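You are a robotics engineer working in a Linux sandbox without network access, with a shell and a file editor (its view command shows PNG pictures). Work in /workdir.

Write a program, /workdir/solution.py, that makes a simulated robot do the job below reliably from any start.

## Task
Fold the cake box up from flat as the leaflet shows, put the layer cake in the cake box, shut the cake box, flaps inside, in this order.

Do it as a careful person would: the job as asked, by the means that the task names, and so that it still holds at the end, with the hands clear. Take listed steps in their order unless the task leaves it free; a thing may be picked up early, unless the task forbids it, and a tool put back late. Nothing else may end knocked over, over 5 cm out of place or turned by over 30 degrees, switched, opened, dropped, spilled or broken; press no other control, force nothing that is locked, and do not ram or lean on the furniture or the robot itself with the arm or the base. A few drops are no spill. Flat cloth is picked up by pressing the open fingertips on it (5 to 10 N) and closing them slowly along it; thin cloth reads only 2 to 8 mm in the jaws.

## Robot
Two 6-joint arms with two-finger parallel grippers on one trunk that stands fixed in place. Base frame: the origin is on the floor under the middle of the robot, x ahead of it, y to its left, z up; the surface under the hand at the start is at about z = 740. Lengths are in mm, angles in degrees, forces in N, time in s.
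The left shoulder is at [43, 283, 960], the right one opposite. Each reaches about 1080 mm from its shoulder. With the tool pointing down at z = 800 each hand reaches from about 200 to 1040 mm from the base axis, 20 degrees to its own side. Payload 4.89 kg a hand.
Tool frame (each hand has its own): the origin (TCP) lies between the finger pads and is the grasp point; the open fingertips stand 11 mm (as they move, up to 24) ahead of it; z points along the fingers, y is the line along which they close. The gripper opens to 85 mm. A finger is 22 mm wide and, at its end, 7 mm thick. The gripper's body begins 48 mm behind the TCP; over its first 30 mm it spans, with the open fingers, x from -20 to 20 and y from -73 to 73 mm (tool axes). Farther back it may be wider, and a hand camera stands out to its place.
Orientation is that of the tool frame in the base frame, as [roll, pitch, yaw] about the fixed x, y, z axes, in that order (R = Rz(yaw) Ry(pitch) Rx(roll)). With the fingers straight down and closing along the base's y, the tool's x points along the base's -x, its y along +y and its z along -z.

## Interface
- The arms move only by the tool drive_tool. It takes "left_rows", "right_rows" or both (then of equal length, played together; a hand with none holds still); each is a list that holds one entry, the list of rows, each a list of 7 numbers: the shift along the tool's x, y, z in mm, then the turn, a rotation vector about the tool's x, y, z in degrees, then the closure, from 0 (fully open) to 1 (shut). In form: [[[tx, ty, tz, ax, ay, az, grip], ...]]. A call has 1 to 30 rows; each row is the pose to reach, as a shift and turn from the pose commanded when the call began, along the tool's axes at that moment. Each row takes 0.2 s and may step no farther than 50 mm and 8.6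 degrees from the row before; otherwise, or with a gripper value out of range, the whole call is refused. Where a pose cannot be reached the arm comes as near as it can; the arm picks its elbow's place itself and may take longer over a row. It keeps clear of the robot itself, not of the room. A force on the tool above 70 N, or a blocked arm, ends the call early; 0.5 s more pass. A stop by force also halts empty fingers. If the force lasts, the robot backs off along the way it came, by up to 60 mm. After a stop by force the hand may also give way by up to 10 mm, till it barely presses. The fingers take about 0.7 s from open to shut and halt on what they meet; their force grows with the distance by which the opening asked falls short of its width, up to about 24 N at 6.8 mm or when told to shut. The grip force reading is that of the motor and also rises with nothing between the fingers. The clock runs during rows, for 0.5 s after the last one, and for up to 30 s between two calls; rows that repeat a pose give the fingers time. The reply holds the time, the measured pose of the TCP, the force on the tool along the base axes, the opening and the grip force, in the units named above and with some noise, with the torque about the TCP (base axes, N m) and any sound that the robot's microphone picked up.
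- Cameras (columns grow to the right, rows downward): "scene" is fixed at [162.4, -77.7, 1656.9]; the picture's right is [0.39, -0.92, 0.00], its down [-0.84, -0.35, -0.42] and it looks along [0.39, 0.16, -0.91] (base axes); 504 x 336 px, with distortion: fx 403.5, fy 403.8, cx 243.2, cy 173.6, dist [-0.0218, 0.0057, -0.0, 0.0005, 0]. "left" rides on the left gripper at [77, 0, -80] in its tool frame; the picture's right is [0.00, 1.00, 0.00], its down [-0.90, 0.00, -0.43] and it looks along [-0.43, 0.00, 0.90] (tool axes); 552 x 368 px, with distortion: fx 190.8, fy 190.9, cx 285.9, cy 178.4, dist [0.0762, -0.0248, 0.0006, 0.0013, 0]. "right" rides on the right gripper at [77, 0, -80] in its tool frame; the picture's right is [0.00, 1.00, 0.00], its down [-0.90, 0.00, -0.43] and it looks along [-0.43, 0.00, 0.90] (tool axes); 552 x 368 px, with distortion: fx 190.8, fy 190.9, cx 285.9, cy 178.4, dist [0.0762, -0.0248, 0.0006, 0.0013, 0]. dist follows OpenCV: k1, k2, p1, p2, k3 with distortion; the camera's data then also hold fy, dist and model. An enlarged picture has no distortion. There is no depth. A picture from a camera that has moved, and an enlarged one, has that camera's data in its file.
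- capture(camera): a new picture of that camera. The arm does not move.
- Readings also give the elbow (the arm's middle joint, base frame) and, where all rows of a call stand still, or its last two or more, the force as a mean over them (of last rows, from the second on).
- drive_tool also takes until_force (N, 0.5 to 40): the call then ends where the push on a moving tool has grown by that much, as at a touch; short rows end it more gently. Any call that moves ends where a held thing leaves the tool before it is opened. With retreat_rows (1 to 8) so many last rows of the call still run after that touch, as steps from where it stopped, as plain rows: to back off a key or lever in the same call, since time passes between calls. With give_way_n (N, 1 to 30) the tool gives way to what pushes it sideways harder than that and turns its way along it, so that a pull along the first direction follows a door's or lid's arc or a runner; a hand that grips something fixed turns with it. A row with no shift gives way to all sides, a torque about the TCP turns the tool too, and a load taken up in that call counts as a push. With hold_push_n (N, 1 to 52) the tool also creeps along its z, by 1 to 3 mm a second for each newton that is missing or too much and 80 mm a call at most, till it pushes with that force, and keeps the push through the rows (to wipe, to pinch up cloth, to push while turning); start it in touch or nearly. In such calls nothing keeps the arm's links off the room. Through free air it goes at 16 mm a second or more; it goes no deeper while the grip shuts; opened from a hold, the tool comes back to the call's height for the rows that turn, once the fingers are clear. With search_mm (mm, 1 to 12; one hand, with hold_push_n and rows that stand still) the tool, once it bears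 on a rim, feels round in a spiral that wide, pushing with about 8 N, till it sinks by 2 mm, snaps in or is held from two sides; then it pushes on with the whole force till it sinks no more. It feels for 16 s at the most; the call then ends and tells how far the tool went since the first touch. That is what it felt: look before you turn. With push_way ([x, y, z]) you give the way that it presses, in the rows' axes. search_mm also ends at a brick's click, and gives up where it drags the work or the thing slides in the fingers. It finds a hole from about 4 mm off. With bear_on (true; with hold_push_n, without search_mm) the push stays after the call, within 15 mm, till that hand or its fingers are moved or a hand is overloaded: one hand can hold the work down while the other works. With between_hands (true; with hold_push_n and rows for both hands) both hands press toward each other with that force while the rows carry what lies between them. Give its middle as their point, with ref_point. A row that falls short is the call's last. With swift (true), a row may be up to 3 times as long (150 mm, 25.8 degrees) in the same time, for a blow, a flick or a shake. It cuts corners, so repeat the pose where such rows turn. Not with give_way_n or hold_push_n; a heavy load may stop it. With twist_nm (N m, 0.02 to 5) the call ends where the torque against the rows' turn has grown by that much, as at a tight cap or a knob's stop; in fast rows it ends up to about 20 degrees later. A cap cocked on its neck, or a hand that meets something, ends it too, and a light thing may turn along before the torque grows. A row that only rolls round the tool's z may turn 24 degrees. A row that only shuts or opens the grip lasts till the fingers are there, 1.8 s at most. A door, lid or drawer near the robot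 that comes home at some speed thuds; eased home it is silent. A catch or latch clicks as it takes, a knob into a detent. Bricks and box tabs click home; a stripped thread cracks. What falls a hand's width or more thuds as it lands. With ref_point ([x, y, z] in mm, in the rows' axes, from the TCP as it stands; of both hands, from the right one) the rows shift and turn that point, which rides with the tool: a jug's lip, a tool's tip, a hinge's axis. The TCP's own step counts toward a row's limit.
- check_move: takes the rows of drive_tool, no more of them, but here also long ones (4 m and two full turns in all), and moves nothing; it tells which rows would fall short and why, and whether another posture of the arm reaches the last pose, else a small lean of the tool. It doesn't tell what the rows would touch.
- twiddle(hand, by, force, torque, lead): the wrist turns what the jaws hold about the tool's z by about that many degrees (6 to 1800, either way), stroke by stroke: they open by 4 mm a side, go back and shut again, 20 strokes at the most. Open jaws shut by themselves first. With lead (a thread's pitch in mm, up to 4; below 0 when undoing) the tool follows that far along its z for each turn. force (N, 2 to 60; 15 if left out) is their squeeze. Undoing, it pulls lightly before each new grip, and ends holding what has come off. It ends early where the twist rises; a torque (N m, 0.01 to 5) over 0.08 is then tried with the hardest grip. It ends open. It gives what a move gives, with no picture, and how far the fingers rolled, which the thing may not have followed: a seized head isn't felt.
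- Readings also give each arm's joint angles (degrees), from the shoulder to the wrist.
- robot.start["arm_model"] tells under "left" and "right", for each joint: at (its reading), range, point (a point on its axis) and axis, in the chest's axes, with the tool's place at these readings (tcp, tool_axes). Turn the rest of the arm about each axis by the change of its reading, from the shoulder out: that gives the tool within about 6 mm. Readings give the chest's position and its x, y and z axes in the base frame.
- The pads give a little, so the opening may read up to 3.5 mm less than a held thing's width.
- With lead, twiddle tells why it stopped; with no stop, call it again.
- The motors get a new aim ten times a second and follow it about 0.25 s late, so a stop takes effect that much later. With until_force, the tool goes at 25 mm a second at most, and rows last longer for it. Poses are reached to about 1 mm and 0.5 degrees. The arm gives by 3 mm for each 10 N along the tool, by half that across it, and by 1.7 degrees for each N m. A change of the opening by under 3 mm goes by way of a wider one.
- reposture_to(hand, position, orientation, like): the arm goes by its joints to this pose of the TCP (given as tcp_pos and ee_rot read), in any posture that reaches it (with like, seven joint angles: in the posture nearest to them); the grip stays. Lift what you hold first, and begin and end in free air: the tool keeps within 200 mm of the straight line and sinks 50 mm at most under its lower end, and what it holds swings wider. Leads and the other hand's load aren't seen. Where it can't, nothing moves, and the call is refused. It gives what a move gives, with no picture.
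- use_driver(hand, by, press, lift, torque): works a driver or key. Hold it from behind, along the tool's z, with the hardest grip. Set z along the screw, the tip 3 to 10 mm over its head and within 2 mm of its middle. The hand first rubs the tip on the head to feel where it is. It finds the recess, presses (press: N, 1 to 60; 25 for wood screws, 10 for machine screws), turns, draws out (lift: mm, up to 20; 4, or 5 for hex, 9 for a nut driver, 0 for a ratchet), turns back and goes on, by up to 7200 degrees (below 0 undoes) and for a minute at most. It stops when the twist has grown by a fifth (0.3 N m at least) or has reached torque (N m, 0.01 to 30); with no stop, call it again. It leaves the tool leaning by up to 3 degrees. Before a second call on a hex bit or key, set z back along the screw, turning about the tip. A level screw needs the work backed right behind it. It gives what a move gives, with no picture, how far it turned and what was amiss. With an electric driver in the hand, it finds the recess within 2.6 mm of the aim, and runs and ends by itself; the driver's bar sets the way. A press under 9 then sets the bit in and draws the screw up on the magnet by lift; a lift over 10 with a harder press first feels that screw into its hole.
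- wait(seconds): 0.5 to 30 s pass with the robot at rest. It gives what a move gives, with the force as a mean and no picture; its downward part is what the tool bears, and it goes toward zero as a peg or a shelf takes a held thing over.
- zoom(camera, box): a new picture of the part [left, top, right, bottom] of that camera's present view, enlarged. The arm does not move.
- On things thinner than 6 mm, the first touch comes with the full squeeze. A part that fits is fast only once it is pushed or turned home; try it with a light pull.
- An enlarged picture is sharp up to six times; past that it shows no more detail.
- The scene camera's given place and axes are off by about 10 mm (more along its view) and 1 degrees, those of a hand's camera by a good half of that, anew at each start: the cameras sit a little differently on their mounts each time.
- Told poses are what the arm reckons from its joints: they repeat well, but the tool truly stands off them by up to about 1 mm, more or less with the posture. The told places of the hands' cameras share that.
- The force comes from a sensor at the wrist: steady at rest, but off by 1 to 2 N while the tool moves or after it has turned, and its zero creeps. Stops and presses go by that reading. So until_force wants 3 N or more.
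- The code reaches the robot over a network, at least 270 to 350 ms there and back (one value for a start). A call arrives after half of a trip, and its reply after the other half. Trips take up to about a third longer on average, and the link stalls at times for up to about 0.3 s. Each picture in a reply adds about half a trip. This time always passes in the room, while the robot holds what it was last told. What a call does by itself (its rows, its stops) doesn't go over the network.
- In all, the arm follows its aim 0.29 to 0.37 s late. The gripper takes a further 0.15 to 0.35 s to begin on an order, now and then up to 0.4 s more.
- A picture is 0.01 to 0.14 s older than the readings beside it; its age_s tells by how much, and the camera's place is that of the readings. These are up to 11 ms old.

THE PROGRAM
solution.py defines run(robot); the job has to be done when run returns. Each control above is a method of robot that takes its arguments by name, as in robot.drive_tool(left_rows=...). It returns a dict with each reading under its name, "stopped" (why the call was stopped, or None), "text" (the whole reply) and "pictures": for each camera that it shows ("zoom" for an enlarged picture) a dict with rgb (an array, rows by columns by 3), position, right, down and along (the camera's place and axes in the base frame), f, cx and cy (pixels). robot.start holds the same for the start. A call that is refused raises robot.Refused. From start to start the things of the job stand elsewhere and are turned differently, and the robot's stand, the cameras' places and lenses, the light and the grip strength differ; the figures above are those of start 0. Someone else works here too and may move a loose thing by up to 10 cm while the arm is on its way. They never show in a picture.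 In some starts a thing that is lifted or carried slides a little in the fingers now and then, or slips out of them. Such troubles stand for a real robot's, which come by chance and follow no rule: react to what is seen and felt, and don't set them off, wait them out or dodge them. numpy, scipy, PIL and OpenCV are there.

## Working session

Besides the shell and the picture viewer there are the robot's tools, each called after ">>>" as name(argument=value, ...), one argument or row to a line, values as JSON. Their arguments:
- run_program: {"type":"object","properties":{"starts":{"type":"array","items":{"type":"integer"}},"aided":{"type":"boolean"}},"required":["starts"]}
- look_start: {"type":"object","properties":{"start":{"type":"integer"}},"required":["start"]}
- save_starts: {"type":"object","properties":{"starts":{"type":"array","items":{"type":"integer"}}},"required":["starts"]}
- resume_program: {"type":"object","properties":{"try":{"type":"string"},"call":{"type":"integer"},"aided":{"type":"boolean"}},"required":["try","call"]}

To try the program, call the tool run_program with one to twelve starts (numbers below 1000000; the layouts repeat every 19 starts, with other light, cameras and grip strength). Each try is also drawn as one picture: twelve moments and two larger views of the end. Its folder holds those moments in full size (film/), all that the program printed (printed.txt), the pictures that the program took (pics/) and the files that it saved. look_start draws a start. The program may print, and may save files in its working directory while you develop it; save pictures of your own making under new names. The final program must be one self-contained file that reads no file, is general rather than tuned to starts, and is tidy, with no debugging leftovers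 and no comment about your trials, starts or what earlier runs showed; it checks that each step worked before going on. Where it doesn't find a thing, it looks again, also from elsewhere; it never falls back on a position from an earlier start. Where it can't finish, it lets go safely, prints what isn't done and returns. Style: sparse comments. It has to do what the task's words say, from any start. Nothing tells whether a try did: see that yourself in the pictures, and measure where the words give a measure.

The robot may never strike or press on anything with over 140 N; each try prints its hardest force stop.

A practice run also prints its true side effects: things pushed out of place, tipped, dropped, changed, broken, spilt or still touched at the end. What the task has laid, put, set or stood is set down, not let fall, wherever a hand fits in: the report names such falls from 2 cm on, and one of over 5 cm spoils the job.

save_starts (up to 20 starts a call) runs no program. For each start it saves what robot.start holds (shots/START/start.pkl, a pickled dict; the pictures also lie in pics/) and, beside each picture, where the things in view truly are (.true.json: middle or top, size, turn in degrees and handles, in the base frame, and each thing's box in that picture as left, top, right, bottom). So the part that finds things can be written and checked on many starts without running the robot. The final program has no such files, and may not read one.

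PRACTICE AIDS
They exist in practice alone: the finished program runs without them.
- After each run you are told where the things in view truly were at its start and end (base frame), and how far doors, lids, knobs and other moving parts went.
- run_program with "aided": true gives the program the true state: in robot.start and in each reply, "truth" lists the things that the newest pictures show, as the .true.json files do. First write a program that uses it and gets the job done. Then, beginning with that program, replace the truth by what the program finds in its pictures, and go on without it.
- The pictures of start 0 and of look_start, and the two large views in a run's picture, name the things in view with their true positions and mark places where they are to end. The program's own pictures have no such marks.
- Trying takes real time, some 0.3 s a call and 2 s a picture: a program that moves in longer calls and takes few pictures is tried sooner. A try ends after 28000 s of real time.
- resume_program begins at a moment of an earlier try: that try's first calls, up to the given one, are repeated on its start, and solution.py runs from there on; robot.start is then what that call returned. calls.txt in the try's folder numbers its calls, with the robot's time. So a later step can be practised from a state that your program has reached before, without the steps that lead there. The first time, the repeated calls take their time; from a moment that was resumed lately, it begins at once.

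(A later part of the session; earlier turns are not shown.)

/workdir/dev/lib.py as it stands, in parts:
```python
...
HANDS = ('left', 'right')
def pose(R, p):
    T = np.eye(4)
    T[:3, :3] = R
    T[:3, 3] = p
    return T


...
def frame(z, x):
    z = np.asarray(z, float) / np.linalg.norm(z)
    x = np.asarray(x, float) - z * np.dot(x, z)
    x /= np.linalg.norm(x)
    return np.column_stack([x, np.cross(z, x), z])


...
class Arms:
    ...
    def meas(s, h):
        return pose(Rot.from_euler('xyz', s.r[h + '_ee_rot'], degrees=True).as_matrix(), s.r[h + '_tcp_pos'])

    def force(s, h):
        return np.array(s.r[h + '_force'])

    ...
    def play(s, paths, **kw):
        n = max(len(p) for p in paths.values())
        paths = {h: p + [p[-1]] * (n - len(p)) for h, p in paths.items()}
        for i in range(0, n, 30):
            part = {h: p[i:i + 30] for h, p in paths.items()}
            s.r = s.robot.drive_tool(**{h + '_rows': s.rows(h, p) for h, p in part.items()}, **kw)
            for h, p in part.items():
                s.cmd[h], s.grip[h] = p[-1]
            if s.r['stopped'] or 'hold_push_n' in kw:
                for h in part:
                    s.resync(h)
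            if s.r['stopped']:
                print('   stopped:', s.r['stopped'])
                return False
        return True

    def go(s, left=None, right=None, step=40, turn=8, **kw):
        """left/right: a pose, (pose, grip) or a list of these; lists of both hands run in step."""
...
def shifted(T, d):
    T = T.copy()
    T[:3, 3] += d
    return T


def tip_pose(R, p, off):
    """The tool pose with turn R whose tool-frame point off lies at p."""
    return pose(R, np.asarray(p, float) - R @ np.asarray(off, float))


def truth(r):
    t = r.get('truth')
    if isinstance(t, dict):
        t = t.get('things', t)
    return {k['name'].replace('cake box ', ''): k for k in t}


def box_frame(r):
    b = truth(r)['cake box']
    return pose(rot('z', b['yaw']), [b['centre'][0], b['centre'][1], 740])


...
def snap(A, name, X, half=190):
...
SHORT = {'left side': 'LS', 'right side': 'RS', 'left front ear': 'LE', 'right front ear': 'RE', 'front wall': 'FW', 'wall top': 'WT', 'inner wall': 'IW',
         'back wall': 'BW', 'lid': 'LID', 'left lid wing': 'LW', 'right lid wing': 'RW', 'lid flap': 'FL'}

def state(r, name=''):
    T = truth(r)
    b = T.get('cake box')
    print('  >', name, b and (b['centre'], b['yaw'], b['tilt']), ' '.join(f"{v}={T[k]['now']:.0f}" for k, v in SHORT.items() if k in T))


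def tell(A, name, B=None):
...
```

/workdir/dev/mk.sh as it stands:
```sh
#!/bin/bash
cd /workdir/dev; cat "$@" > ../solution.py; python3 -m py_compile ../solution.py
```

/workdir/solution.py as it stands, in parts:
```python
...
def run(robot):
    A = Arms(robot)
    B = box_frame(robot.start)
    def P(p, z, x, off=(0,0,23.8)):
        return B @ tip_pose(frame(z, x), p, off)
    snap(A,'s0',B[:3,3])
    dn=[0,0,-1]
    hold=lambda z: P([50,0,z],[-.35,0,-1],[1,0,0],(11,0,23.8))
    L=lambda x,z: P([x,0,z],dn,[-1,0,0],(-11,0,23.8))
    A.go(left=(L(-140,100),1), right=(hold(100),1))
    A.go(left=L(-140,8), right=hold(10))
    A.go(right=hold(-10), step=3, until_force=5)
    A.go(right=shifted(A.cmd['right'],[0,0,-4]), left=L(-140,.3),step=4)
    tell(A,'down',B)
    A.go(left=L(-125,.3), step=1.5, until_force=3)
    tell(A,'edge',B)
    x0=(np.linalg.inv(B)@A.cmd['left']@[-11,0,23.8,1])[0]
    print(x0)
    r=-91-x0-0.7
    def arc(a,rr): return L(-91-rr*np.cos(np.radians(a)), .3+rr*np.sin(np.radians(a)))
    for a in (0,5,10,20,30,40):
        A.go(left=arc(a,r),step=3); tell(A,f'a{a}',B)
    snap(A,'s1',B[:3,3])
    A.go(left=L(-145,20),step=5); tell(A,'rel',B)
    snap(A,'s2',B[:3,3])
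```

>>> run_program(
  starts=[3],
  aided=true,
)

```text
start 3: the program ran to its end; ended at 23 s after 15 calls; force stops 0; side effects: cake box is still touched; picture: runs/004_start3/film.png
truly, at the start (base frame, mm): cake box middle [410.0, 207.0, 741.0], turned -73.0 degrees; layer cake middle [479.0, -180.0, 767.0], turned 59.0 degrees; cake box inside top [411.0, 207.0, 742.0], turned -73.0 degrees; cake board middle [479.0, -180.0, 746.0], turned 55.0 degrees; box leaflet middle [778.0, 289.0, 873.0], turned -77.0 degrees; cake box left lid wing middle [514.0, 346.0, 741.0], turned to 0.0 degrees (shut 90.0, open 0.0); cake box lid flap middle [602.0, 266.0, 741.0], turned to 0.0 degrees (shut 90.0, open 0.0); cake box right lid wing middle [574.0, 150.0, 741.0], turned to 0.0 degrees (shut 90.0, open 0.0); cake box lid middle [541.0, 247.0, 741.0], turned to 0.0 degrees (shut 90.0, open 0.0); cake box right side middle [443.0, 100.0, 741.0], turned to -0.0 degrees (shut 90.0, open 0.0)
truly, at the end (base frame, mm): cake box middle [410.0, 206.0, 741.0], turned -73.0 degrees; layer cake middle [479.0, -180.0, 767.0], turned 59.0 degrees; cake box inside top [411.0, 207.0, 742.0], turned -73.0 degrees; cake box left side middle [377.0, 313.0, 741.0], turned to 1.3 degrees (shut 90.0, open 0.0); cake box right side middle [443.0, 99.0, 741.0], turned to 0.0 degrees (shut 90.0, open 0.0); cake box back wall middle [478.0, 227.0, 741.0], turned to 0.0 degrees (shut 90.0, open 0.0); cake box front wall middle [343.0, 185.0, 741.0], turned to -0.0 degrees (shut 90.0, open 0.0); cake box left front ear middle [306.0, 291.0, 741.0], turned to 0.0 degrees (shut 90.0, open 0.0); cake box right front ear middle [372.0, 78.0, 741.0],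 turned to -0.0 degrees (shut 90.0, open 0.0); cake box wall top middle [320.0, 179.0, 741.0], turned to -0.0 degrees (shut 90.0, open 0.0); cake box inner wall middle [298.0, 172.0, 741.0], turned to -0.0 degrees (shut 90.0, open 0.0); cake box lid middle [542.0, 247.0, 741.0], turned to -0.0 degrees (shut 90.0, open 0.0); cake box right lid wing middle [575.0, 149.0, 741.0], turned to 0.0 degrees (shut 90.0, open 0.0); cake box left lid wing middle [514.0, 346.0, 741.0], turned to -0.0 degrees (shut 90.0, open 0.0); cake box lid flap middle [602.0, 265.0, 741.0], turned to -0.0 degrees (shut 90.0, open 0.0); cake board middle [479.0, -180.0, 746.0], turned 55.0 degrees
truly, parts that move: cake box left lid wing turns from 90 (shut) to 0 (open) degrees: 0 at the start, 0 to 0 on the way, -0 at the end; cake box lid flap turns from 90 (shut) to 0 (open) degrees: 0 at the start, 0 to 0 on the way, -0 at the end; cake box right lid wing turns from 90 (shut) to 0 (open) degrees: 0 at the start, 0 to 0 on the way, 0 at the end; cake box lid turns from 90 (shut) to 0 (open) degrees: 0 at the start, 0 to 0 on the way, -0 at the end; cake box right side turns from 90 (shut) to 0 (open) degrees: -0 at the start, -0 to -0 on the way, 0 at the end; cake box left side turns from 90 (shut) to 0 (open) degrees: -0 at the start, -0 to 1.3 on the way, 1.3 at the end; cake box left front ear turns from 90 (shut) to 0 (open) degrees: -0 at the start, -0 to -0 on the way, 0 at the end; cake box back wall turns from 90 (shut) to 0 (open) degrees: 0 at the start, 0 to 0 on the way, 0 at the end
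0 WT=-0 IW=-0 BW=0 LID=-0 LW=-0 RW=0 FL=-0
   stopped: stopped in row 7 (left hand): the force on the tool changed by as much as was asked; the commanded pose now lies on the row's line, as far along as the tool got
edge t=11.3 l p [-143.6   -0.5   24.8] e [-0.1  0.  -0.2] f [-0.6  0.2 -0.8] w 0.0 | r p [47.8  0.3 28.1] e [ 0.4 -0.1  4.2] f [ 1.1 -0.2  0.7] w 0.0
  >  ([410.0, 207.0, 741.0], -73.0, 0) LS=-0 RS=0 LE=-0 RE=-0 FW=-0 WT=-0 IW=-0 BW=0 LID=-0 LW=-0 RW=0 FL=-0
-132.58608826582574
a0 t=12.5 l p [-143.     0.3   23.9] e [-0.1  0.3 -0.2] f [-1.4 -0.1  0.8] w 0.0 | r p [47.6  0.3 28.2] e [ 0.2 -0.2  4.3] f [ 0.6 -0.6  0.4] w 0.0
  >  ([410.0, 206.0, 741.0], -73.0, 0) LS=0 RS=0 LE=0 RE=-0 FW=0 WT=-0 IW=-0 BW=0 LID=-0 LW=-0 RW=0 FL=-0
a5 t=13.8 l p [-142.7    0.3   27.2] e [-0.   0.3 -0.5] f [-0.2 -0.  -0.3] w 0.0 | r p [47.7  0.3 28.1] e [ 0.2 -0.2  4.2] f [ 1.  -0.8  0.8] w 0.0
  >  ([410.0, 206.0, 741.0], -73.0, 0) LS=1 RS=0 LE=0 RE=-0 FW=0 WT=-0 IW=-0 BW=0 LID=-0 LW=-0 RW=0 FL=-0
a10 t=15.2 l p [-142.3    0.1   30.5] e [-0.   0.1 -0.7] f [-0.3 -0.1 -0.5] w 0.0 | r p [47.6  0.3 28.1] e [ 0.2 -0.2  4.2] f [ 0.9 -0.3  0.4] w 0.0
  >  ([410.0, 206.0, 741.0], -73.0, 0) LS=1 RS=0 LE=0 RE=-0 FW=0 WT=-0 IW=-0 BW=0 LID=-0 LW=-0 RW=0 FL=-0
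a20 t=16.8 l p [-140.1   -0.    37. ] e [ 0.3 -0.  -1.1] f [ 0.3  0.4 -0.7] w 0.0 | r p [47.6  0.3 28.1] e [ 0.2 -0.2  4.2] f [ 0.9 -0.4  0.9] w 0.0
  >  ([410.0, 206.0, 741.0], -73.0, 0) LS=1 RS=0 LE=0 RE=-0 FW=-0 WT=-0 IW=-0 BW=0 LID=-0 LW=-0 RW=0 FL=-0
a30 t=18.4 l p [-137.5    0.3   44.2] e [-0.1  0.3 -0.3] f [-0.1 -0.3 -0.4] w 0.0 | r p [47.6  0.3 28.1] e [ 0.2 -0.2  4.2] f [ 0.7 -0.2  0.6] w 0.0
  >  ([410.0, 206.0, 741.0], -73.0, 0) LS=1 RS=0 LE=0 RE=-0 FW=-0 WT=-0 IW=-0 BW=0 LID=-0 LW=-0 RW=0 FL=-0
a40 t=19.9 l p [-133.3    0.4   49.9] e [ 0.   0.4 -0.5] f [-0.2  0.2 -0.7] w 0.0 | r p [47.6  0.3 28.1] e [ 0.2 -0.2  4.2] f [ 0.7 -0.1  0.4] w 0.0
  >  ([410.0, 206.0, 741.0], -73.0, 0) LS=1 RS=0 LE=0 RE=-0 FW=-0 WT=-0 IW=-0 BW=0 LID=-0 LW=-0 RW=0 FL=-0
  > s1 ([410.0, 206.0, 741.0], -73.0, 0) LS=1 RS=0 LE=0 RE=-0 FW=-0 WT=-0 IW=-0 BW=0 LID=-0 LW=-0 RW=0 FL=-0
rel t=22.3 l p [-156.4    0.4   43.4] e [-0.4  0.4 -0.4] f [-0.3 -0.1 -1.1] w 0.0 | r p [47.6  0.3 28.1] e [ 0.2 -0.2  4.2] f [ 1.1 -1.2  1.2] w 0.0
  >  ([410.0, 206.0, 741.0], -73.0, 0) LS=1 RS=0 LE=0 RE=-0 FW=-0 WT=-0 IW=-0 BW=0 LID=-0 LW=-0 RW=0 FL=-0
  > s2 ([410.0, 206.0, 741.0], -73.0, 0) LS=1 RS=0 LE=0 RE=-0 FW=-0 WT=-0 IW=-0 BW=0 LID=-0 LW=-0 RW=0 FL=-0
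```

```bash
cd /workdir; head -12 runs/004_start3/printed.txt; cat > dev/mont.py <<'E'
import sys,glob,cv2,numpy as np,os
# mont.py cols scale files...
cols=int(sys.argv[1]); sc=float(sys.argv[2]); fs=sys.argv[3:]
ims=[]
for f in fs:
    im=cv2.imread(f); im=cv2.resize(im,(int(504*sc),int(336*sc)),interpolation=cv2.INTER_AREA if sc<1 else cv2.INTER_CUBIC)
    cv2.putText(im,os.path.basename(f)[:-4],(4,14),0,.5,(255,255,0),1,cv2.LINE_AA); ims.append(im)
while len(ims)%cols: ims.append(ims[0]*0)
cv2.imwrite('/workdir/pics/m.png',np.vstack([np.hstack(ims[i:i+cols]) for i in range(0,len(ims),cols)]))
E
python3 dev/mont.py 3 1 runs/004_start3/s?.png
```

```text
  > s0 ([410.0, 207.0, 741.0], -73.0, 0) RS=-0 LID=0 LW=0 RW=0 FL=0
   stopped: stopped in row 5 (right hand): the force on the tool changed by as much as was asked; the commanded pose now lies on the row's line, as far along as the tool got
down t=9.0 l p [-150.9   -0.4   24.1] e [ 0.1 -0.4  0. ] f [ 0.7 -3.2  3.2] w 0.0 | r p [47.6  0.3 27.8] e [ 0.2 -0.2  3.9] f [ 0.8 -2.9  8.5] w 0.0
  >  ([410.0, 207.0, 741.0], -73.0, 0) LS=0 RS=0 LE=-0 RE=-0 FW=-0 WT=-0 IW=-0 BW=0 LID=-0 LW=-0 RW=0 FL=-0
   stopped: stopped in row 7 (left hand): the force on the tool changed by as much as was asked; the commanded pose now lies on the row's line, as far along as the tool got
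edge t=11.3 l p [-143.6   -0.5   24.8] e [-0.1  0.  -0.2] f [-0.6  0.2 -0.8] w 0.0 | r p [47.8  0.3 28.1] e [ 0.4 -0.1  4.2] f [ 1.1 -0.2  0.7] w 0.0
  >  ([410.0, 207.0, 741.0], -73.0, 0) LS=-0 RS=0 LE=-0 RE=-0 FW=-0 WT=-0 IW=-0 BW=0 LID=-0 LW=-0 RW=0 FL=-0
-132.58608826582574
a0 t=12.5 l p [-143.     0.3   23.9] e [-0.1  0.3 -0.2] f [-1.4 -0.1  0.8] w 0.0 | r p [47.6  0.3 28.2] e [ 0.2 -0.2  4.3] f [ 0.6 -0.6  0.4] w 0.0
  >  ([410.0, 206.0, 741.0], -73.0, 0) LS=0 RS=0 LE=0 RE=-0 FW=0 WT=-0 IW=-0 BW=0 LID=-0 LW=-0 RW=0 FL=-0
a5 t=13.8 l p [-142.7    0.3   27.2] e [-0.   0.3 -0.5] f [-0.2 -0.  -0.3] w 0.0 | r p [47.7  0.3 28.1] e [ 0.2 -0.2  4.2] f [ 1.  -0.8  0.8] w 0.0
  >  ([410.0, 206.0, 741.0], -73.0, 0) LS=1 RS=0 LE=0 RE=-0 FW=0 WT=-0 IW=-0 BW=0 LID=-0 LW=-0 RW=0 FL=-0
```

View /workdir/pics/m.png

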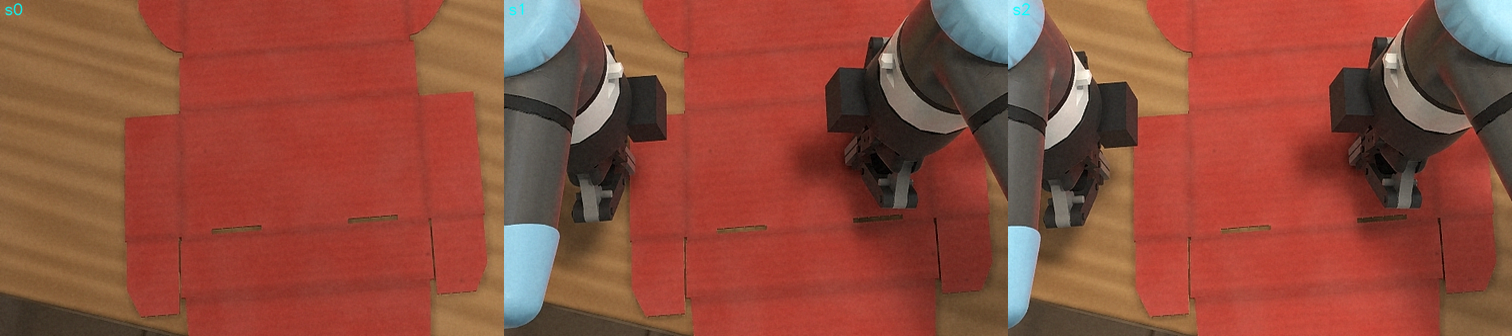

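```bash
cd /workdir/dev; cat > e3.py <<'E'

def run(robot):
    import pickle
    A = Arms(robot)
    p=robot.start['pictures']['scene']
    C=p['position']
    X=np.array([520,-150,950.])
    d=X-C; d[2]=0; d/=np.linalg.norm(d); side=np.cross(d,[0,0,1])
    A.go(left=shifted(A.cmd['left'],[0,100,0]))
    out={}
    for nm,x in (('x',-side),('y',d)):
        for g in (0,.5,1):
            A.go(right=[(pose(frame([0,0,-1],x),X),g)]*3)
            for k,(c,h) in enumerate((([0,0,70],180),([0,0,10],90))):
                r=snap(A,f'g{nm}{int(g*10)}_{k}',X+c,h)
                out[nm,g,k]=(r['pictures']['zoom'],A.meas('right'),A.r['right_grip_width'])
    pickle.dump(out,open('grip.pkl','wb'))
E
./mk.sh lib.py e3.py
```

```text
(no output)
```

>>> run_program(
  starts=[2],
  aided=true,
)

```text
start 2: the program ran to its end; ended at 22 s after 19 calls; force stops 0; side effects: none; picture: runs/005_start2/film.png
truly, at the start (base frame, mm): cake box middle [460.0, 197.0, 741.0], turned -32.0 degrees; layer cake middle [469.0, -185.0, 767.0], turned -112.0 degrees; cake box inside top [461.0, 199.0, 742.0], turned -32.0 degrees; cake box lid flap middle [566.0, 369.0, 741.0], turned to 0.0 degrees (shut 90.0, open 0.0); cake box lid middle [533.0, 315.0, 741.0], turned to 0.0 degrees (shut 90.0, open 0.0); cake board middle [469.0, -185.0, 746.0], turned -116.0 degrees; cake box left lid wing middle [447.0, 371.0, 741.0], turned to 0.0 degrees (shut 90.0, open 0.0); cake box right lid wing middle [621.0, 263.0, 741.0], turned to 0.0 degrees (shut 90.0, open 0.0); cake box back wall middle [497.0, 258.0, 741.0], turned to 0.0 degrees (shut 90.0, open 0.0); box leaflet middle [752.0, 175.0, 873.0], turned -88.0 degrees; cake box right front ear middle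 [517.0, 76.0, 741.0], turned to -0.0 degrees (shut 90.0, open 0.0); cake box right side middle [556.0, 139.0, 741.0], turned to -0.0 degrees (shut 90.0, open 0.0); cake box left side middle [365.0, 256.0, 741.0], turned to -0.0 degrees (shut 90.0, open 0.0); cake box inner wall middle [399.0, 98.0, 741.0], turned to -0.0 degrees (shut 90.0, open 0.0); cake box front wall middle [423.0, 137.0, 741.0], turned to -0.0 degrees (shut 90.0, open 0.0); cake box wall top middle [411.0, 117.0, 741.0], turned to -0.0 degrees (shut 90.0, open 0.0)
truly, at the end (base frame, mm): cake box middle [460.0, 197.0, 741.0], turned -32.0 degrees; layer cake middle [469.0, -185.0, 767.0], turned -112.0 degrees; cake box inside top [461.0, 199.0, 742.0], turned -32.0 degrees; cake board middle [469.0, -185.0, 746.0], turned -116.0 degrees; cake box right front ear middle [517.0, 76.0, 741.0], turned to -0.0 degrees (shut 90.0, open 0.0); cake box lid flap middle [566.0, 369.0, 741.0], turned to 0.0 degrees (shut 90.0, open 0.0); cake box inner wall middle [399.0, 98.0, 741.0], turned to -0.0 degrees (shut 90.0, open 0.0); cake box wall top middle [411.0, 117.0, 741.0], turned to -0.0 degrees (shut 90.0, open 0.0); cake box right side middle [556.0, 139.0, 741.0], turned to -0.0 degrees (shut 90.0, open 0.0); cake box left lid wing middle [447.0, 371.0, 741.0], turned to 0.0 degrees (shut 90.0, open 0.0); cake box lid middle [533.0, 315.0, 741.0], turned to 0.0 degrees (shut 90.0, open 0.0); cake box front wall middle [423.0, 137.0, 741.0], turned to -0.0 degrees (shut 90.0, open 0.0); cake box right lid wing middle [621.0, 263.0, 741.0], turned to 0.0 degrees (shut 90.0, open 0.0); cake box back wall middle [497.0, 258.0, 741.0], turned to 0.0 degrees (shut 90.0, open 0.0); box leaflet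 middle [752.0, 175.0, 873.0], turned -88.0 degrees; cake box left front ear middle [326.0, 193.0, 741.0], turned to -0.0 degrees (shut 90.0, open 0.0)
truly, parts that move: cake box lid flap turns from 90 (shut) to 0 (open) degrees: 0 at the start, 0 to 0 on the way, 0 at the end; cake box lid turns from 90 (shut) to 0 (open) degrees: 0 at the start, 0 to 0 on the way, 0 at the end; cake box left lid wing turns from 90 (shut) to 0 (open) degrees: 0 at the start, 0 to 0 on the way, 0 at the end; cake box right lid wing turns from 90 (shut) to 0 (open) degrees: 0 at the start, 0 to 0 on the way, 0 at the end; cake box back wall turns from 90 (shut) to 0 (open) degrees: 0 at the start, 0 to 0 on the way, 0 at the end; cake box right front ear turns from 90 (shut) to 0 (open) degrees: -0 at the start, -0 to -0 on the way, -0 at the end; cake box right side turns from 90 (shut) to 0 (open) degrees: -0 at the start, -0 to -0 on the way, -0 at the end; cake box left side turns from 90 (shut) to 0 (open) degrees: -0 at the start, -0 to -0 on the way, -0 at the end
  > gx0_0 ([460.0, 197.0, 741.0], -32.0, 0) RS=-0 LE=-0 RE=-0 FW=-0 WT=-0 IW=-0 BW=0 LID=0 LW=0 RW=0 FL=0
  > gx0_1 ([460.0, 197.0, 741.0], -32.0, 0) RS=-0 LE=-0 RE=-0 FW=-0 WT=-0 IW=-0 BW=0 LID=0 LW=0 RW=0 FL=0
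  > gx5_0 ([460.0, 197.0, 741.0], -32.0, 0) RS=-0 LE=-0 RE=-0 FW=-0 WT=-0 IW=-0 BW=0 LID=0 LW=0 RW=0 FL=0
  > gx5_1 ([460.0, 197.0, 741.0], -32.0, 0) RS=-0 LE=-0 RE=-0 FW=-0 WT=-0 IW=-0 BW=0 LID=0 LW=0 RW=0 FL=0
  > gx10_0 ([460.0, 197.0, 741.0], -32.0, 0) RS=-0 LE=-0 RE=-0 FW=-0 WT=-0 IW=-0 BW=0 LID=0 LW=0 RW=0 FL=0
  > gx10_1 ([460.0, 197.0, 741.0], -32.0, 0) RS=-0 LE=-0 RE=-0 FW=-0 WT=-0 IW=-0 BW=0 LID=0 LW=0 RW=0 FL=0
  > gy0_0 ([460.0, 197.0, 741.0], -32.0, 0) RS=-0 LE=-0 RE=-0 FW=-0 WT=-0 IW=-0 BW=0 LID=0 LW=0 RW=0 FL=0
  > gy0_1 ([460.0, 197.0, 741.0], -32.0, 0) RS=-0 LE=-0 RE=-0 FW=-0 WT=-0 IW=-0 BW=0 LID=0 LW=0 RW=0 FL=0
  > gy5_0 ([460.0, 197.0, 741.0], -32.0, 0) RS=-0 LE=-0 RE=-0 FW=-0 WT=-0 IW=-0 BW=0 LID=0 LW=0 RW=0 FL=0
  > gy5_1 ([460.0, 197.0, 741.0], -32.0, 0) RS=-0 LE=-0 RE=-0 FW=-0 WT=-0 IW=-0 BW=0 LID=0 LW=0 RW=0 FL=0
  > gy10_0 ([460.0, 197.0, 741.0], -32.0, 0) RS=-0 LE=-0 RE=-0 FW=-0 WT=-0 IW=-0 BW=0 LID=0 LW=0 RW=0 FL=0
  > gy10_1 ([460.0, 197.0, 741.0], -32.0, 0) RS=-0 LE=-0 RE=-0 FW=-0 WT=-0 IW=-0 BW=0 LID=0 LW=0 RW=0 FL=0
```

```bash
cd /workdir; cat > dev/gview.py <<'E'
import pickle,cv2,numpy as np
D=pickle.load(open('runs/005_start2/grip.pkl','rb'))
def rect(key,u0,u1,z0,z1,s):
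    p,T,w=D[key]; ax=0 if key[0]=='x' else 1
    us=np.arange(u0,u1,1/s); zs=np.arange(z0,z1,1/s)
    U,Z=np.meshgrid(us,zs)
    X=T[:3,3]+U[...,None]*T[:3,ax]+Z[...,None]*T[:3,2]
    d=X-p['position']; z=d@p['along']
    mx=(p['cx']+p['f']*(d@p['right'])/z).astype('f4'); my=(p['cy']+p['f']*(d@p['down'])/z).astype('f4')
    im=cv2.remap(p['rgb'][:,:,::-1].copy(),mx,my,cv2.INTER_CUBIC)
    im=(255*(im/255.)**.5).astype('u1')
    st=20 if s<3 else 10
    for u in range(u0,u1,st):
        for zz in range(z0,z1,st): cv2.circle(im,(int((u-u0)*s),int((zz-z0)*s)),2 if u==0 or zz==0 else 1,(0,0,255) if u==0 or zz==0 else (0,255,255),-1)
    cv2.putText(im,f'{key} w={w}',(4,14),0,.5,(255,0,0),1)
    return im
r1=np.hstack([rect((n,g,0),-120,120,-200,40,2) for n,g in (('x',1),('y',0),('y',.5),('y',1))])
r2=np.hstack([rect((n,g,1),-60,60,-80,40,4) for n,g in (('x',1),('y',0),('y',.5),('y',1))])
cv2.imwrite('pics/m.png',np.vstack([r1,r2]))
E
python3 dev/gview.py
```

```text
(no output)
```

View /workdir/pics/m.png

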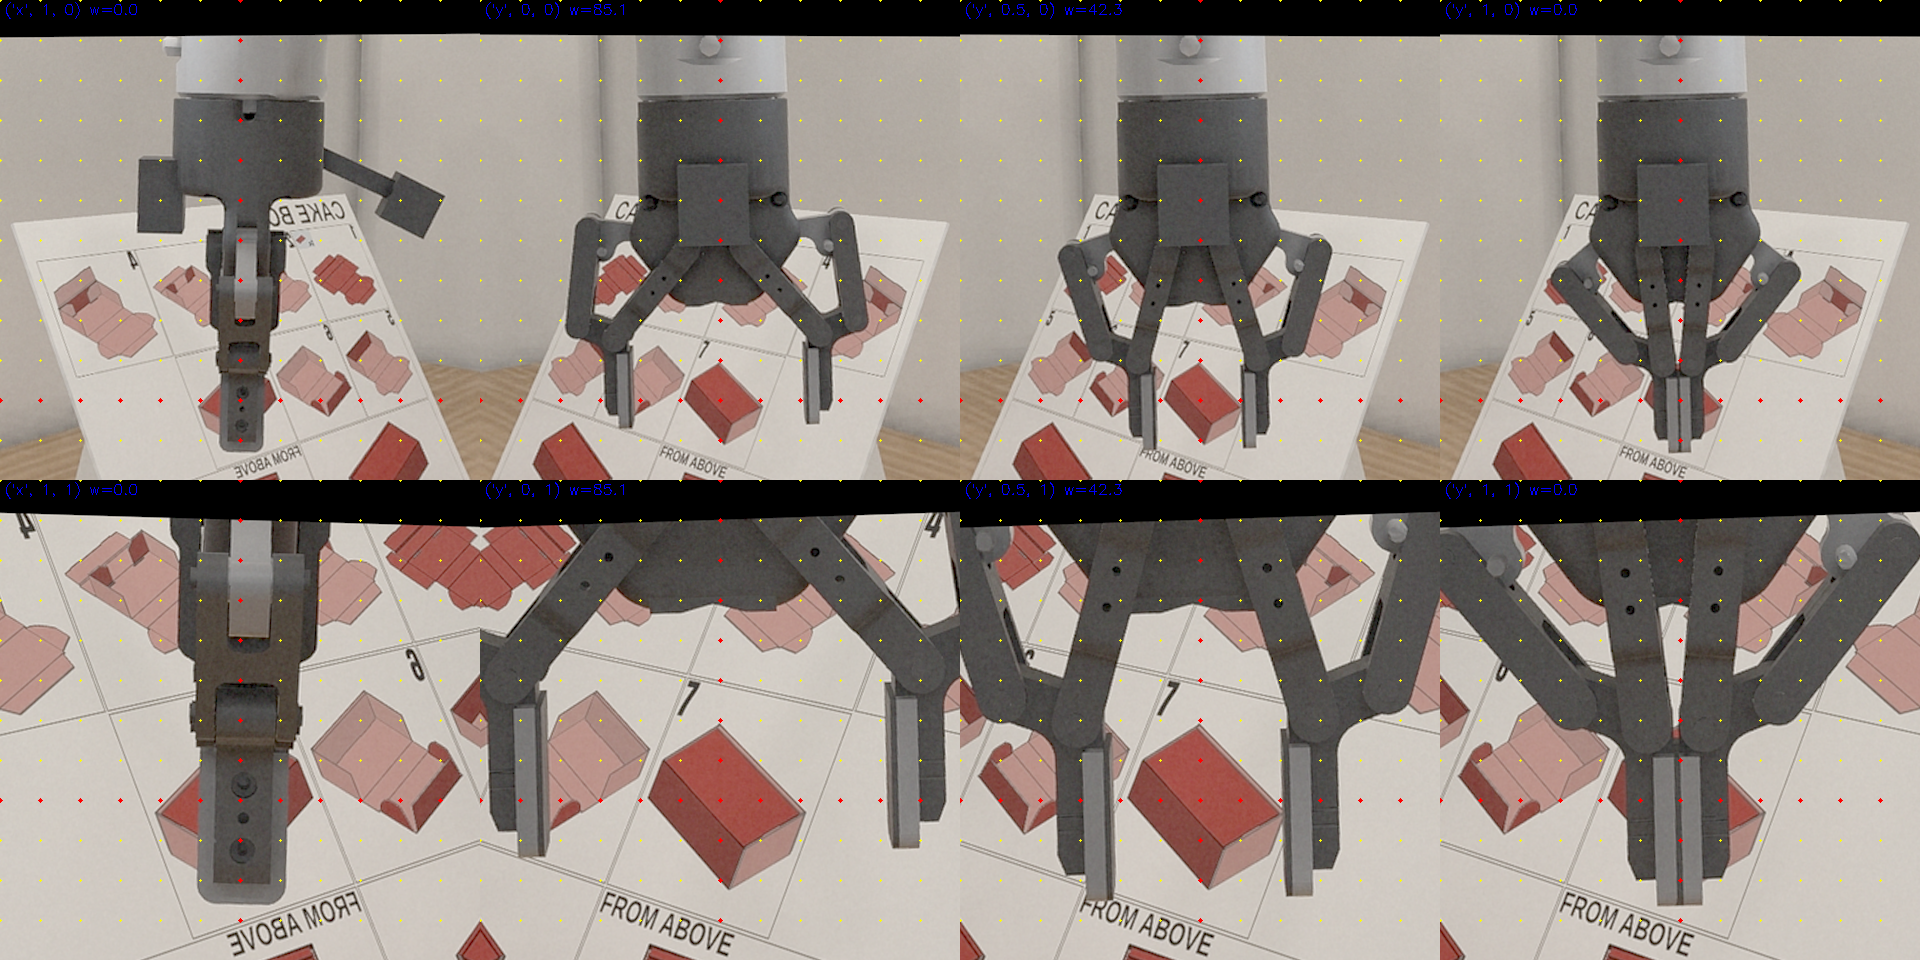

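```bash
cd /workdir/dev; cat > e2.py <<'E'

def run(robot):
    A = Arms(robot)
    B = box_frame(robot.start)
    def P(p, z, x, off=(0,0,23.8)):
        return B @ tip_pose(frame(z, x), p, off)
    snap(A,'s0',B[:3,3])
    dn=[0,0,-1]
    hold=lambda z: P([50,0,z],[-.25,0,-1],[1,0,0],(11,0,23.8))
    L=lambda x,z: P([x,0,z],dn,[0,-1,0],(0,-7,23.8))
    print(frame(dn,[0,-1,0]))
    A.go(left=(L(-140,100),1), right=(hold(100),1))
    A.go(left=L(-140,8), right=hold(6))
    A.go(left=L(-140,-10), step=2, until_force=4)
    tell(A,'table',B)
    z0=(np.linalg.inv(B)@A.meas('left'))[2,3]-23.8
    A.go(left=L(-140,z0+.5))
    A.go(right=[A.cmd['right']]*5, hold_push_n=15, bear_on=True)
    print(A.r['text'])
    tell(A,'down',B)
    A.go(left=L(-125,z0+.5), step=1.5, until_force=3)
    tell(A,'edge',B)
    x0=(np.linalg.inv(B)@A.meas('left')@[0,-7,23.8,1])[0]
    print(x0,z0)
    r=-91-x0-1.5
    def arc(a,rr): return L(-91-rr*np.cos(np.radians(a)), z0+.5+rr*np.sin(np.radians(a)))
    for a in (0,5,10,20,30,40):
        A.go(left=[arc(a,r)]*3,step=3); tell(A,f'a{a}',B)
    snap(A,'s1',B[:3,3])
    A.go(left=L(-145,20),step=5); tell(A,'rel',B)
    snap(A,'s2',B[:3,3])
E
sed -i 's/(0,-7,23.8)/(0,YS*7,23.8)/; s/\[0,-7,23.8,1\]/[0,YS*7,23.8,1]/; s/^    dn=\[0,0,-1\]/    dn=[0,0,-1]; YS=frame(dn,[0,-1,0])[0,1]/' e2.py
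./mk.sh lib.py e2.py
```

```text
(no output)
```

>>> run_program(
  starts=[3],
  aided=true,
)

```text
start 3: the program ran to its end; ended at 28 s after 16 calls; force stops 0; side effects: cake box is still touched; picture: runs/006_start3/film.png
truly, at the start (base frame, mm): cake box middle [410.0, 207.0, 741.0], turned -73.0 degrees; layer cake middle [479.0, -180.0, 767.0], turned 59.0 degrees; cake box inside top [411.0, 207.0, 742.0], turned -73.0 degrees; cake board middle [479.0, -180.0, 746.0], turned 55.0 degrees; box leaflet middle [778.0, 289.0, 873.0], turned -77.0 degrees; cake box left lid wing middle [514.0, 346.0, 741.0], turned to 0.0 degrees (shut 90.0, open 0.0); cake box lid flap middle [602.0, 266.0, 741.0], turned to 0.0 degrees (shut 90.0, open 0.0); cake box right lid wing middle [574.0, 150.0, 741.0], turned to 0.0 degrees (shut 90.0, open 0.0); cake box lid middle [541.0, 247.0, 741.0], turned to 0.0 degrees (shut 90.0, open 0.0); cake box right side middle [443.0, 100.0, 741.0], turned to -0.0 degrees (shut 90.0, open 0.0)
truly, at the end (base frame, mm): cake box middle [410.0, 208.0, 741.0], turned -73.0 degrees; layer cake middle [479.0, -180.0, 767.0], turned 59.0 degrees; cake box inside top [411.0, 208.0, 742.0], turned -73.0 degrees; cake box left side middle [377.0, 315.0, 741.0], turned to 0.0 degrees (shut 90.0, open 0.0); cake box right side middle [443.0, 101.0, 741.0], turned to 0.1 degrees (shut 90.0, open 0.0); cake box back wall middle [478.0, 229.0, 741.0], turned to 0.1 degrees (shut 90.0, open 0.0); cake box front wall middle [342.0, 187.0, 741.0], turned to -0.0 degrees (shut 90.0, open 0.0); cake box left front ear middle [306.0, 293.0, 741.0], turned to 0.0 degrees (shut 90.0, open 0.0); cake box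 right front ear middle [372.0, 79.0, 741.0], turned to -0.0 degrees (shut 90.0, open 0.0); cake box wall top middle [320.0, 180.0, 741.0], turned to -0.0 degrees (shut 90.0, open 0.0); cake box inner wall middle [298.0, 174.0, 741.0], turned to -0.0 degrees (shut 90.0, open 0.0); cake box lid middle [542.0, 248.0, 741.0], turned to -0.0 degrees (shut 90.0, open 0.0); cake box right lid wing middle [574.0, 151.0, 741.0], turned to -0.0 degrees (shut 90.0, open 0.0); cake box left lid wing middle [514.0, 347.0, 741.0], turned to -0.0 degrees (shut 90.0, open 0.0); cake box lid flap middle [602.0, 267.0, 741.0], turned to -0.0 degrees (shut 90.0, open 0.0); cake board middle [479.0, -180.0, 746.0], turned 55.0 degrees
truly, parts that move: cake box left lid wing turns from 90 (shut) to 0 (open) degrees: 0 at the start, 0 to 0 on the way, -0 at the end; cake box lid flap turns from 90 (shut) to 0 (open) degrees: 0 at the start, 0 to 0 on the way, -0 at the end; cake box right lid wing turns from 90 (shut) to 0 (open) degrees: 0 at the start, 0 to 0 on the way, -0 at the end; cake box lid turns from 90 (shut) to 0 (open) degrees: 0 at the start, 0 to 0 on the way, -0 at the end; cake box right side turns from 90 (shut) to 0 (open) degrees: -0 at the start, -0 to 0.1 on the way, 0.1 at the end; cake box left side turns from 90 (shut) to 0 (open) degrees: -0 at the start, -0 to -0 on the way, 0 at the end; cake box left front ear turns from 90 (shut) to 0 (open) degrees: -0 at the start, -0 to -0 on the way, 0 at the end; cake box back wall turns from 90 (shut) to 0 (open) degrees: 0 at the start, 0 to 0.1 on the way, 0.1 at the end
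=-0 LW=-0 RW=0 FL=-0
   stopped: stopped in row 9 (left hand): the force on the tool changed by as much as was asked; the commanded pose now lies on the row's line, as far along as the tool got
edge t=13.6 l p [-136.1    0.4   25.6] e [0.3 0.1 0.7] f [1.8 0.6 2.2] w 0.0 | r p [43.9  1.1 27.4] e [ 0.5 -0.3  4.1] f [ 0.8 -2.5 14.3] w 0.0
  >  ([410.0, 207.0, 741.0], -73.0, 0) LS=-0 RS=0 LE=0 RE=-0 FW=0 WT=-0 IW=-0 BW=0 LID=-0 LW=-0 RW=-0 FL=-0
-129.20873439827173 -4.618527782440651e-14
a0 t=15.1 l p [-135.7    0.2   25.5] e [-1.   0.2  1.2] f [-1.5  0.3  3. ] w 0.0 | r p [43.9  1.1 27.4] e [ 0.5 -0.3  4.1] f [ 0.9 -2.7 14.1] w 0.0
  >  ([410.0, 207.0, 741.0], -73.0, 0) LS=-0 RS=0 LE=0 RE=-0 FW=0 WT=-0 IW=-0 BW=0 LID=-0 LW=-0 RW=-0 FL=-0
a5 t=16.9 l p [-135.    -0.2   27.1] e [-0.4 -0.2 -0.4] f [ 0.4  0.6 -0.8] w 0.0 | r p [43.8  1.1 27.4] e [ 0.4 -0.3  4.1] f [ 0.7 -2.1 13.9] w 0.0
  >  ([410.0, 207.0, 741.0], -73.0, 0) LS=0 RS=0 LE=0 RE=-0 FW=0 WT=-0 IW=-0 BW=0 LID=-0 LW=-0 RW=-0 FL=-0
a10 t=18.7 l p [-134.7   -0.5   30.3] e [-0.6 -0.5 -0.4] f [ 0.5 -0.6 -0.1] w 0.0 | r p [43.8  1.2 27.3] e [ 0.3 -0.3  4. ] f [ 1.8 -1.6 15.8] w 0.0
  >  ([410.0, 208.0, 741.0], -73.0, 0) LS=0 RS=0 LE=0 RE=-0 FW=0 WT=-0 IW=-0 BW=0 LID=-0 LW=-0 RW=-0 FL=-0
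a20 t=20.6 l p [-132.7   -0.5   36.7] e [-0.3 -0.5 -0.2] f [-0.   0.3  0.1] w 0.0 | r p [43.7  1.2 27.3] e [ 0.2 -0.3  4. ] f [ 1.4 -1.3 15.9] w 0.0
  >  ([410.0, 208.0, 741.0], -73.0, 0) LS=0 RS=0 LE=0 RE=-0 FW=0 WT=-0 IW=-0 BW=0 LID=-0 LW=-0 RW=-0 FL=-0
a30 t=22.6 l p [-130.3   -0.    42.6] e [-0.5 -0.  -0.1] f [ 0.3  0.1 -0.8] w 0.0 | r p [43.7  1.2 27.3] e [ 0.2 -0.3  4. ] f [ 1.4 -1.6 16.1] w 0.0
  >  ([410.0, 208.0, 741.0], -73.0, 0) LS=0 RS=0 LE=0 RE=-0 FW=0 WT=-0 IW=-0 BW=0 LID=-0 LW=-0 RW=-0 FL=-0
a40 t=24.6 l p [-126.2   -0.1   48.2] e [-0.1 -0.1  0.3] f [ 0.6 -0.2 -0.4] w 0.0 | r p [43.5  1.1 27.2] e [ 0.1 -0.3  3.9] f [ 1.1 -1.6 15.7] w 0.0
  >  ([410.0, 208.0, 741.0], -73.0, 0) LS=0 RS=0 LE=0 RE=-0 FW=0 WT=-0 IW=-0 BW=0 LID=-0 LW=-0 RW=-0 FL=-0
  > s1 ([410.0, 208.0, 741.0], -73.0, 0) LS=0 RS=0 LE=0 RE=-0 FW=0 WT=-0 IW=-0 BW=0 LID=-0 LW=-0 RW=-0 FL=-0
rel t=27.2 l p [-152.8   -0.    43.7] e [-0.8 -0.  -0.1] f [-0.4 -0.3  0.2] w 0.0 | r p [43.4  1.2 27.3] e [ 0.  -0.3  4. ] f [ 1.  -1.1 15.8] w 0.0
  >  ([410.0, 208.0, 741.0], -73.0, 0) LS=0 RS=0 LE=0 RE=-0 FW=-0 WT=-0 IW=-0 BW=0 LID=-0 LW=-0 RW=-0 FL=-0
  > s2 ([410.0, 208.0, 741.0], -73.0, 0) LS=0 RS=0 LE=0 RE=-0 FW=-0 WT=-0 IW=-0 BW=0 LID=-0 LW=-0 RW=-0 FL=-0
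```

```bash
cd /workdir; cat $(ls -d runs/* | tail -1)/printed.txt | grep -v "^left\|^right\|^chest" | sed 's/ RS=.*//'
```

```text
  > s0 ([410.0, 207.0, 741.0], -73.0, 0)
[[ 0. -1.  0.]
 [-1. -0.  0.]
 [ 0. -0. -1.]]
   stopped: stopped in row 6 (left hand): the force on the tool changed by as much as was asked; the commanded pose now lies on the row's line, as far along as the tool got
table t=7.7 l p [-147.1   -0.2   23.8] e [-0.   0.   0.4] f [-0.1  0.1  1.4] w 0.0 | r p [45.4  0.4 31.6] e [ 0.3  0.4 -0.2] f [-3.3 -0.   2.2] w 0.0
  >  ([410.0, 207.0, 741.0], -73.0, 0) LS=-0
time_s: 10.9
down t=10.9 l p [-146.7   -0.1   25. ] e [ 0.3 -0.1  0.7] f [-0.3  0.1 -0.1] w 0.0 | r p [44.1  0.9 27.4] e [ 0.7 -0.5  4.1] f [ 1.2 -3.3 14. ] w 0.0
  >  ([410.0, 207.0, 741.0], -73.0, 0) LS=0
   stopped: stopped in row 9 (left hand): the force on the tool changed by as much as was asked; the commanded pose now lies on the row's line, as far along as the tool got
edge t=13.6 l p [-136.1    0.4   25.6] e [0.3 0.1 0.7] f [1.8 0.6 2.2] w 0.0 | r p [43.9  1.1 27.4] e [ 0.5 -0.3  4.1] f [ 0.8 -2.5 14.3] w 0.0
  >  ([410.0, 207.0, 741.0], -73.0, 0) LS=-0
-129.20873439827173 -4.618527782440651e-14
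a0 t=15.1 l p [-135.7    0.2   25.5] e [-1.   0.2  1.2] f [-1.5  0.3  3. ] w 0.0 | r p [43.9  1.1 27.4] e [ 0.5 -0.3  4.1] f [ 0.9 -2.7 14.1] w 0.0
  >  ([410.0, 207.0, 741.0], -73.0, 0) LS=-0
a5 t=16.9 l p [-135.    -0.2   27.1] e [-0.4 -0.2 -0.4] f [ 0.4  0.6 -0.8] w 0.0 | r p [43.8  1.1 27.4] e [ 0.4 -0.3  4.1] f [ 0.7 -2.1 13.9] w 0.0
  >  ([410.0, 207.0, 741.0], -73.0, 0) LS=0
a10 t=18.7 l p [-134.7   -0.5   30.3] e [-0.6 -0.5 -0.4] f [ 0.5 -0.6 -0.1] w 0.0 | r p [43.8  1.2 27.3] e [ 0.3 -0.3  4. ] f [ 1.8 -1.6 15.8] w 0.0
  >  ([410.0, 208.0, 741.0], -73.0, 0) LS=0
a20 t=20.6 l p [-132.7   -0.5   36.7] e [-0.3 -0.5 -0.2] f [-0.   0.3  0.1] w 0.0 | r p [43.7  1.2 27.3] e [ 0.2 -0.3  4. ] f [ 1.4 -1.3 15.9] w 0.0
  >  ([410.0, 208.0, 741.0], -73.0, 0) LS=0
a30 t=22.6 l p [-130.3   -0.    42.6] e [-0.5 -0.  -0.1] f [ 0.3  0.1 -0.8] w 0.0 | r p [43.7  1.2 27.3] e [ 0.2 -0.3  4. ] f [ 1.4 -1.6 16.1] w 0.0
  >  ([410.0, 208.0, 741.0], -73.0, 0) LS=0
a40 t=24.6 l p [-126.2   -0.1   48.2] e [-0.1 -0.1  0.3] f [ 0.6 -0.2 -0.4] w 0.0 | r p [43.5  1.1 27.2] e [ 0.1 -0.3  3.9] f [ 1.1 -1.6 15.7] w 0.0
  >  ([410.0, 208.0, 741.0], -73.0, 0) LS=0
  > s1 ([410.0, 208.0, 741.0], -73.0, 0) LS=0
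rel t=27.2 l p [-152.8   -0.    43.7] e [-0.8 -0.  -0.1] f [-0.4 -0.3  0.2] w 0.0 | r p [43.4  1.2 27.3] e [ 0.  -0.3  4. ] f [ 1.  -1.1 15.8] w 0.0
  >  ([410.0, 208.0, 741.0], -73.0, 0) LS=0
  > s2 ([410.0, 208.0, 741.0], -73.0, 0) LS=0
```

```bash
cd /workdir/dev; python3 - <<'E'
s=open('lib.py').read()
s=s.replace("""            if s.r['stopped']:
                print('   stopped:', s.r['stopped'])
""","""            if s.r['stopped']:
                print('   stop:', s.r['stopped'][:70])
""")
s=s[:s.index("def state(")]+'''WATCH = list(SHORT.values())


def st(r):
    T = truth(r)
    b = T.get('cake box')
    return (f"box {b['centre'][0]:.0f},{b['centre'][1]:.0f},{b['centre'][2]:.0f} y{b['yaw']:.0f} t{b['tilt']} " if b else '') + ' '.join(f"{v}={T[k]['now']:.0f}" for k, v in SHORT.items() if k in T and v in WATCH and abs(T[k]['now']) >= .5)


def state(r, name=''):
    print('  >', name, st(r))


def v3(v):
    return '[' + ' '.join(f'{x:.1f}' for x in v) + ']'


def tell(A, name, B=None, hands=HANDS):
    B = np.eye(4) if B is None else B
    print(name, f"t={A.r['time_s']:.0f}", ' | '.join(f"{h[0]} p{v3((np.linalg.inv(B) @ A.meas(h))[:3, 3])} f{v3(B[:3, :3].T @ A.force(h))}" + (f" w{A.r[h + '_grip_width']}" if A.r[h + '_grip_width'] > .05 else '') for h in hands), st(A.r) if 'truth' in A.r else '')
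    extra = [l for l in A.r['text'].split('\\n') if not l.startswith(('left', 'right', 'chest', 'time', 'stopped'))]
    if extra:
        print('   !!', extra)
'''
open('lib.py','w').write(s)
E
cat > e2.py <<'E'

def run(robot):
    A = Arms(robot)
    B = box_frame(robot.start)
    def P(p, z, x, off=(0,0,23.8)):
        return B @ tip_pose(frame(z, x), p, off)
    snap(A,'s0',B[:3,3])
    dn=[0.05,0,-1]; dn=[-0.05,0,-1]
    hold=lambda z: P([50,0,z],[-.25,0,-1],[1,0,0],(11,0,23.8))
    L=lambda x,z: P([x,0,z],dn,[0,-1,0],(0,-7,23.8))
    H=['left']
    A.go(left=(L(-140,100),1), right=(hold(100),1))
    A.go(left=L(-138,4), right=hold(6))
    snap(A,'s0',B[:3,3])
    A.go(right=[A.cmd['right']]*5, hold_push_n=15, bear_on=True)
    for z in (2,1,0,-.5,-1):
        A.go(left=[L(-138,z)]*3); tell(A,f'z{z}',B,H)
    for x in (-136,-134,-133,-132,-131,-130):
        A.go(left=[L(x,-.7)]*3); tell(A,f'x{x}',B,H)
    r=39.5
    def arc(a,rr): return L(-91-rr*np.cos(np.radians(a)), rr*np.sin(np.radians(a)))
    for a in (2,5,10,20,30,40):
        A.go(left=[arc(a,r)]*3,step=3); tell(A,f'a{a}',B,H)
    snap(A,'s1',B[:3,3])
    A.go(left=L(-145,20),step=5); tell(A,'rel',B)
    snap(A,'s2',B[:3,3])
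E
./mk.sh lib.py e2.py
```

```text
(no output)
```

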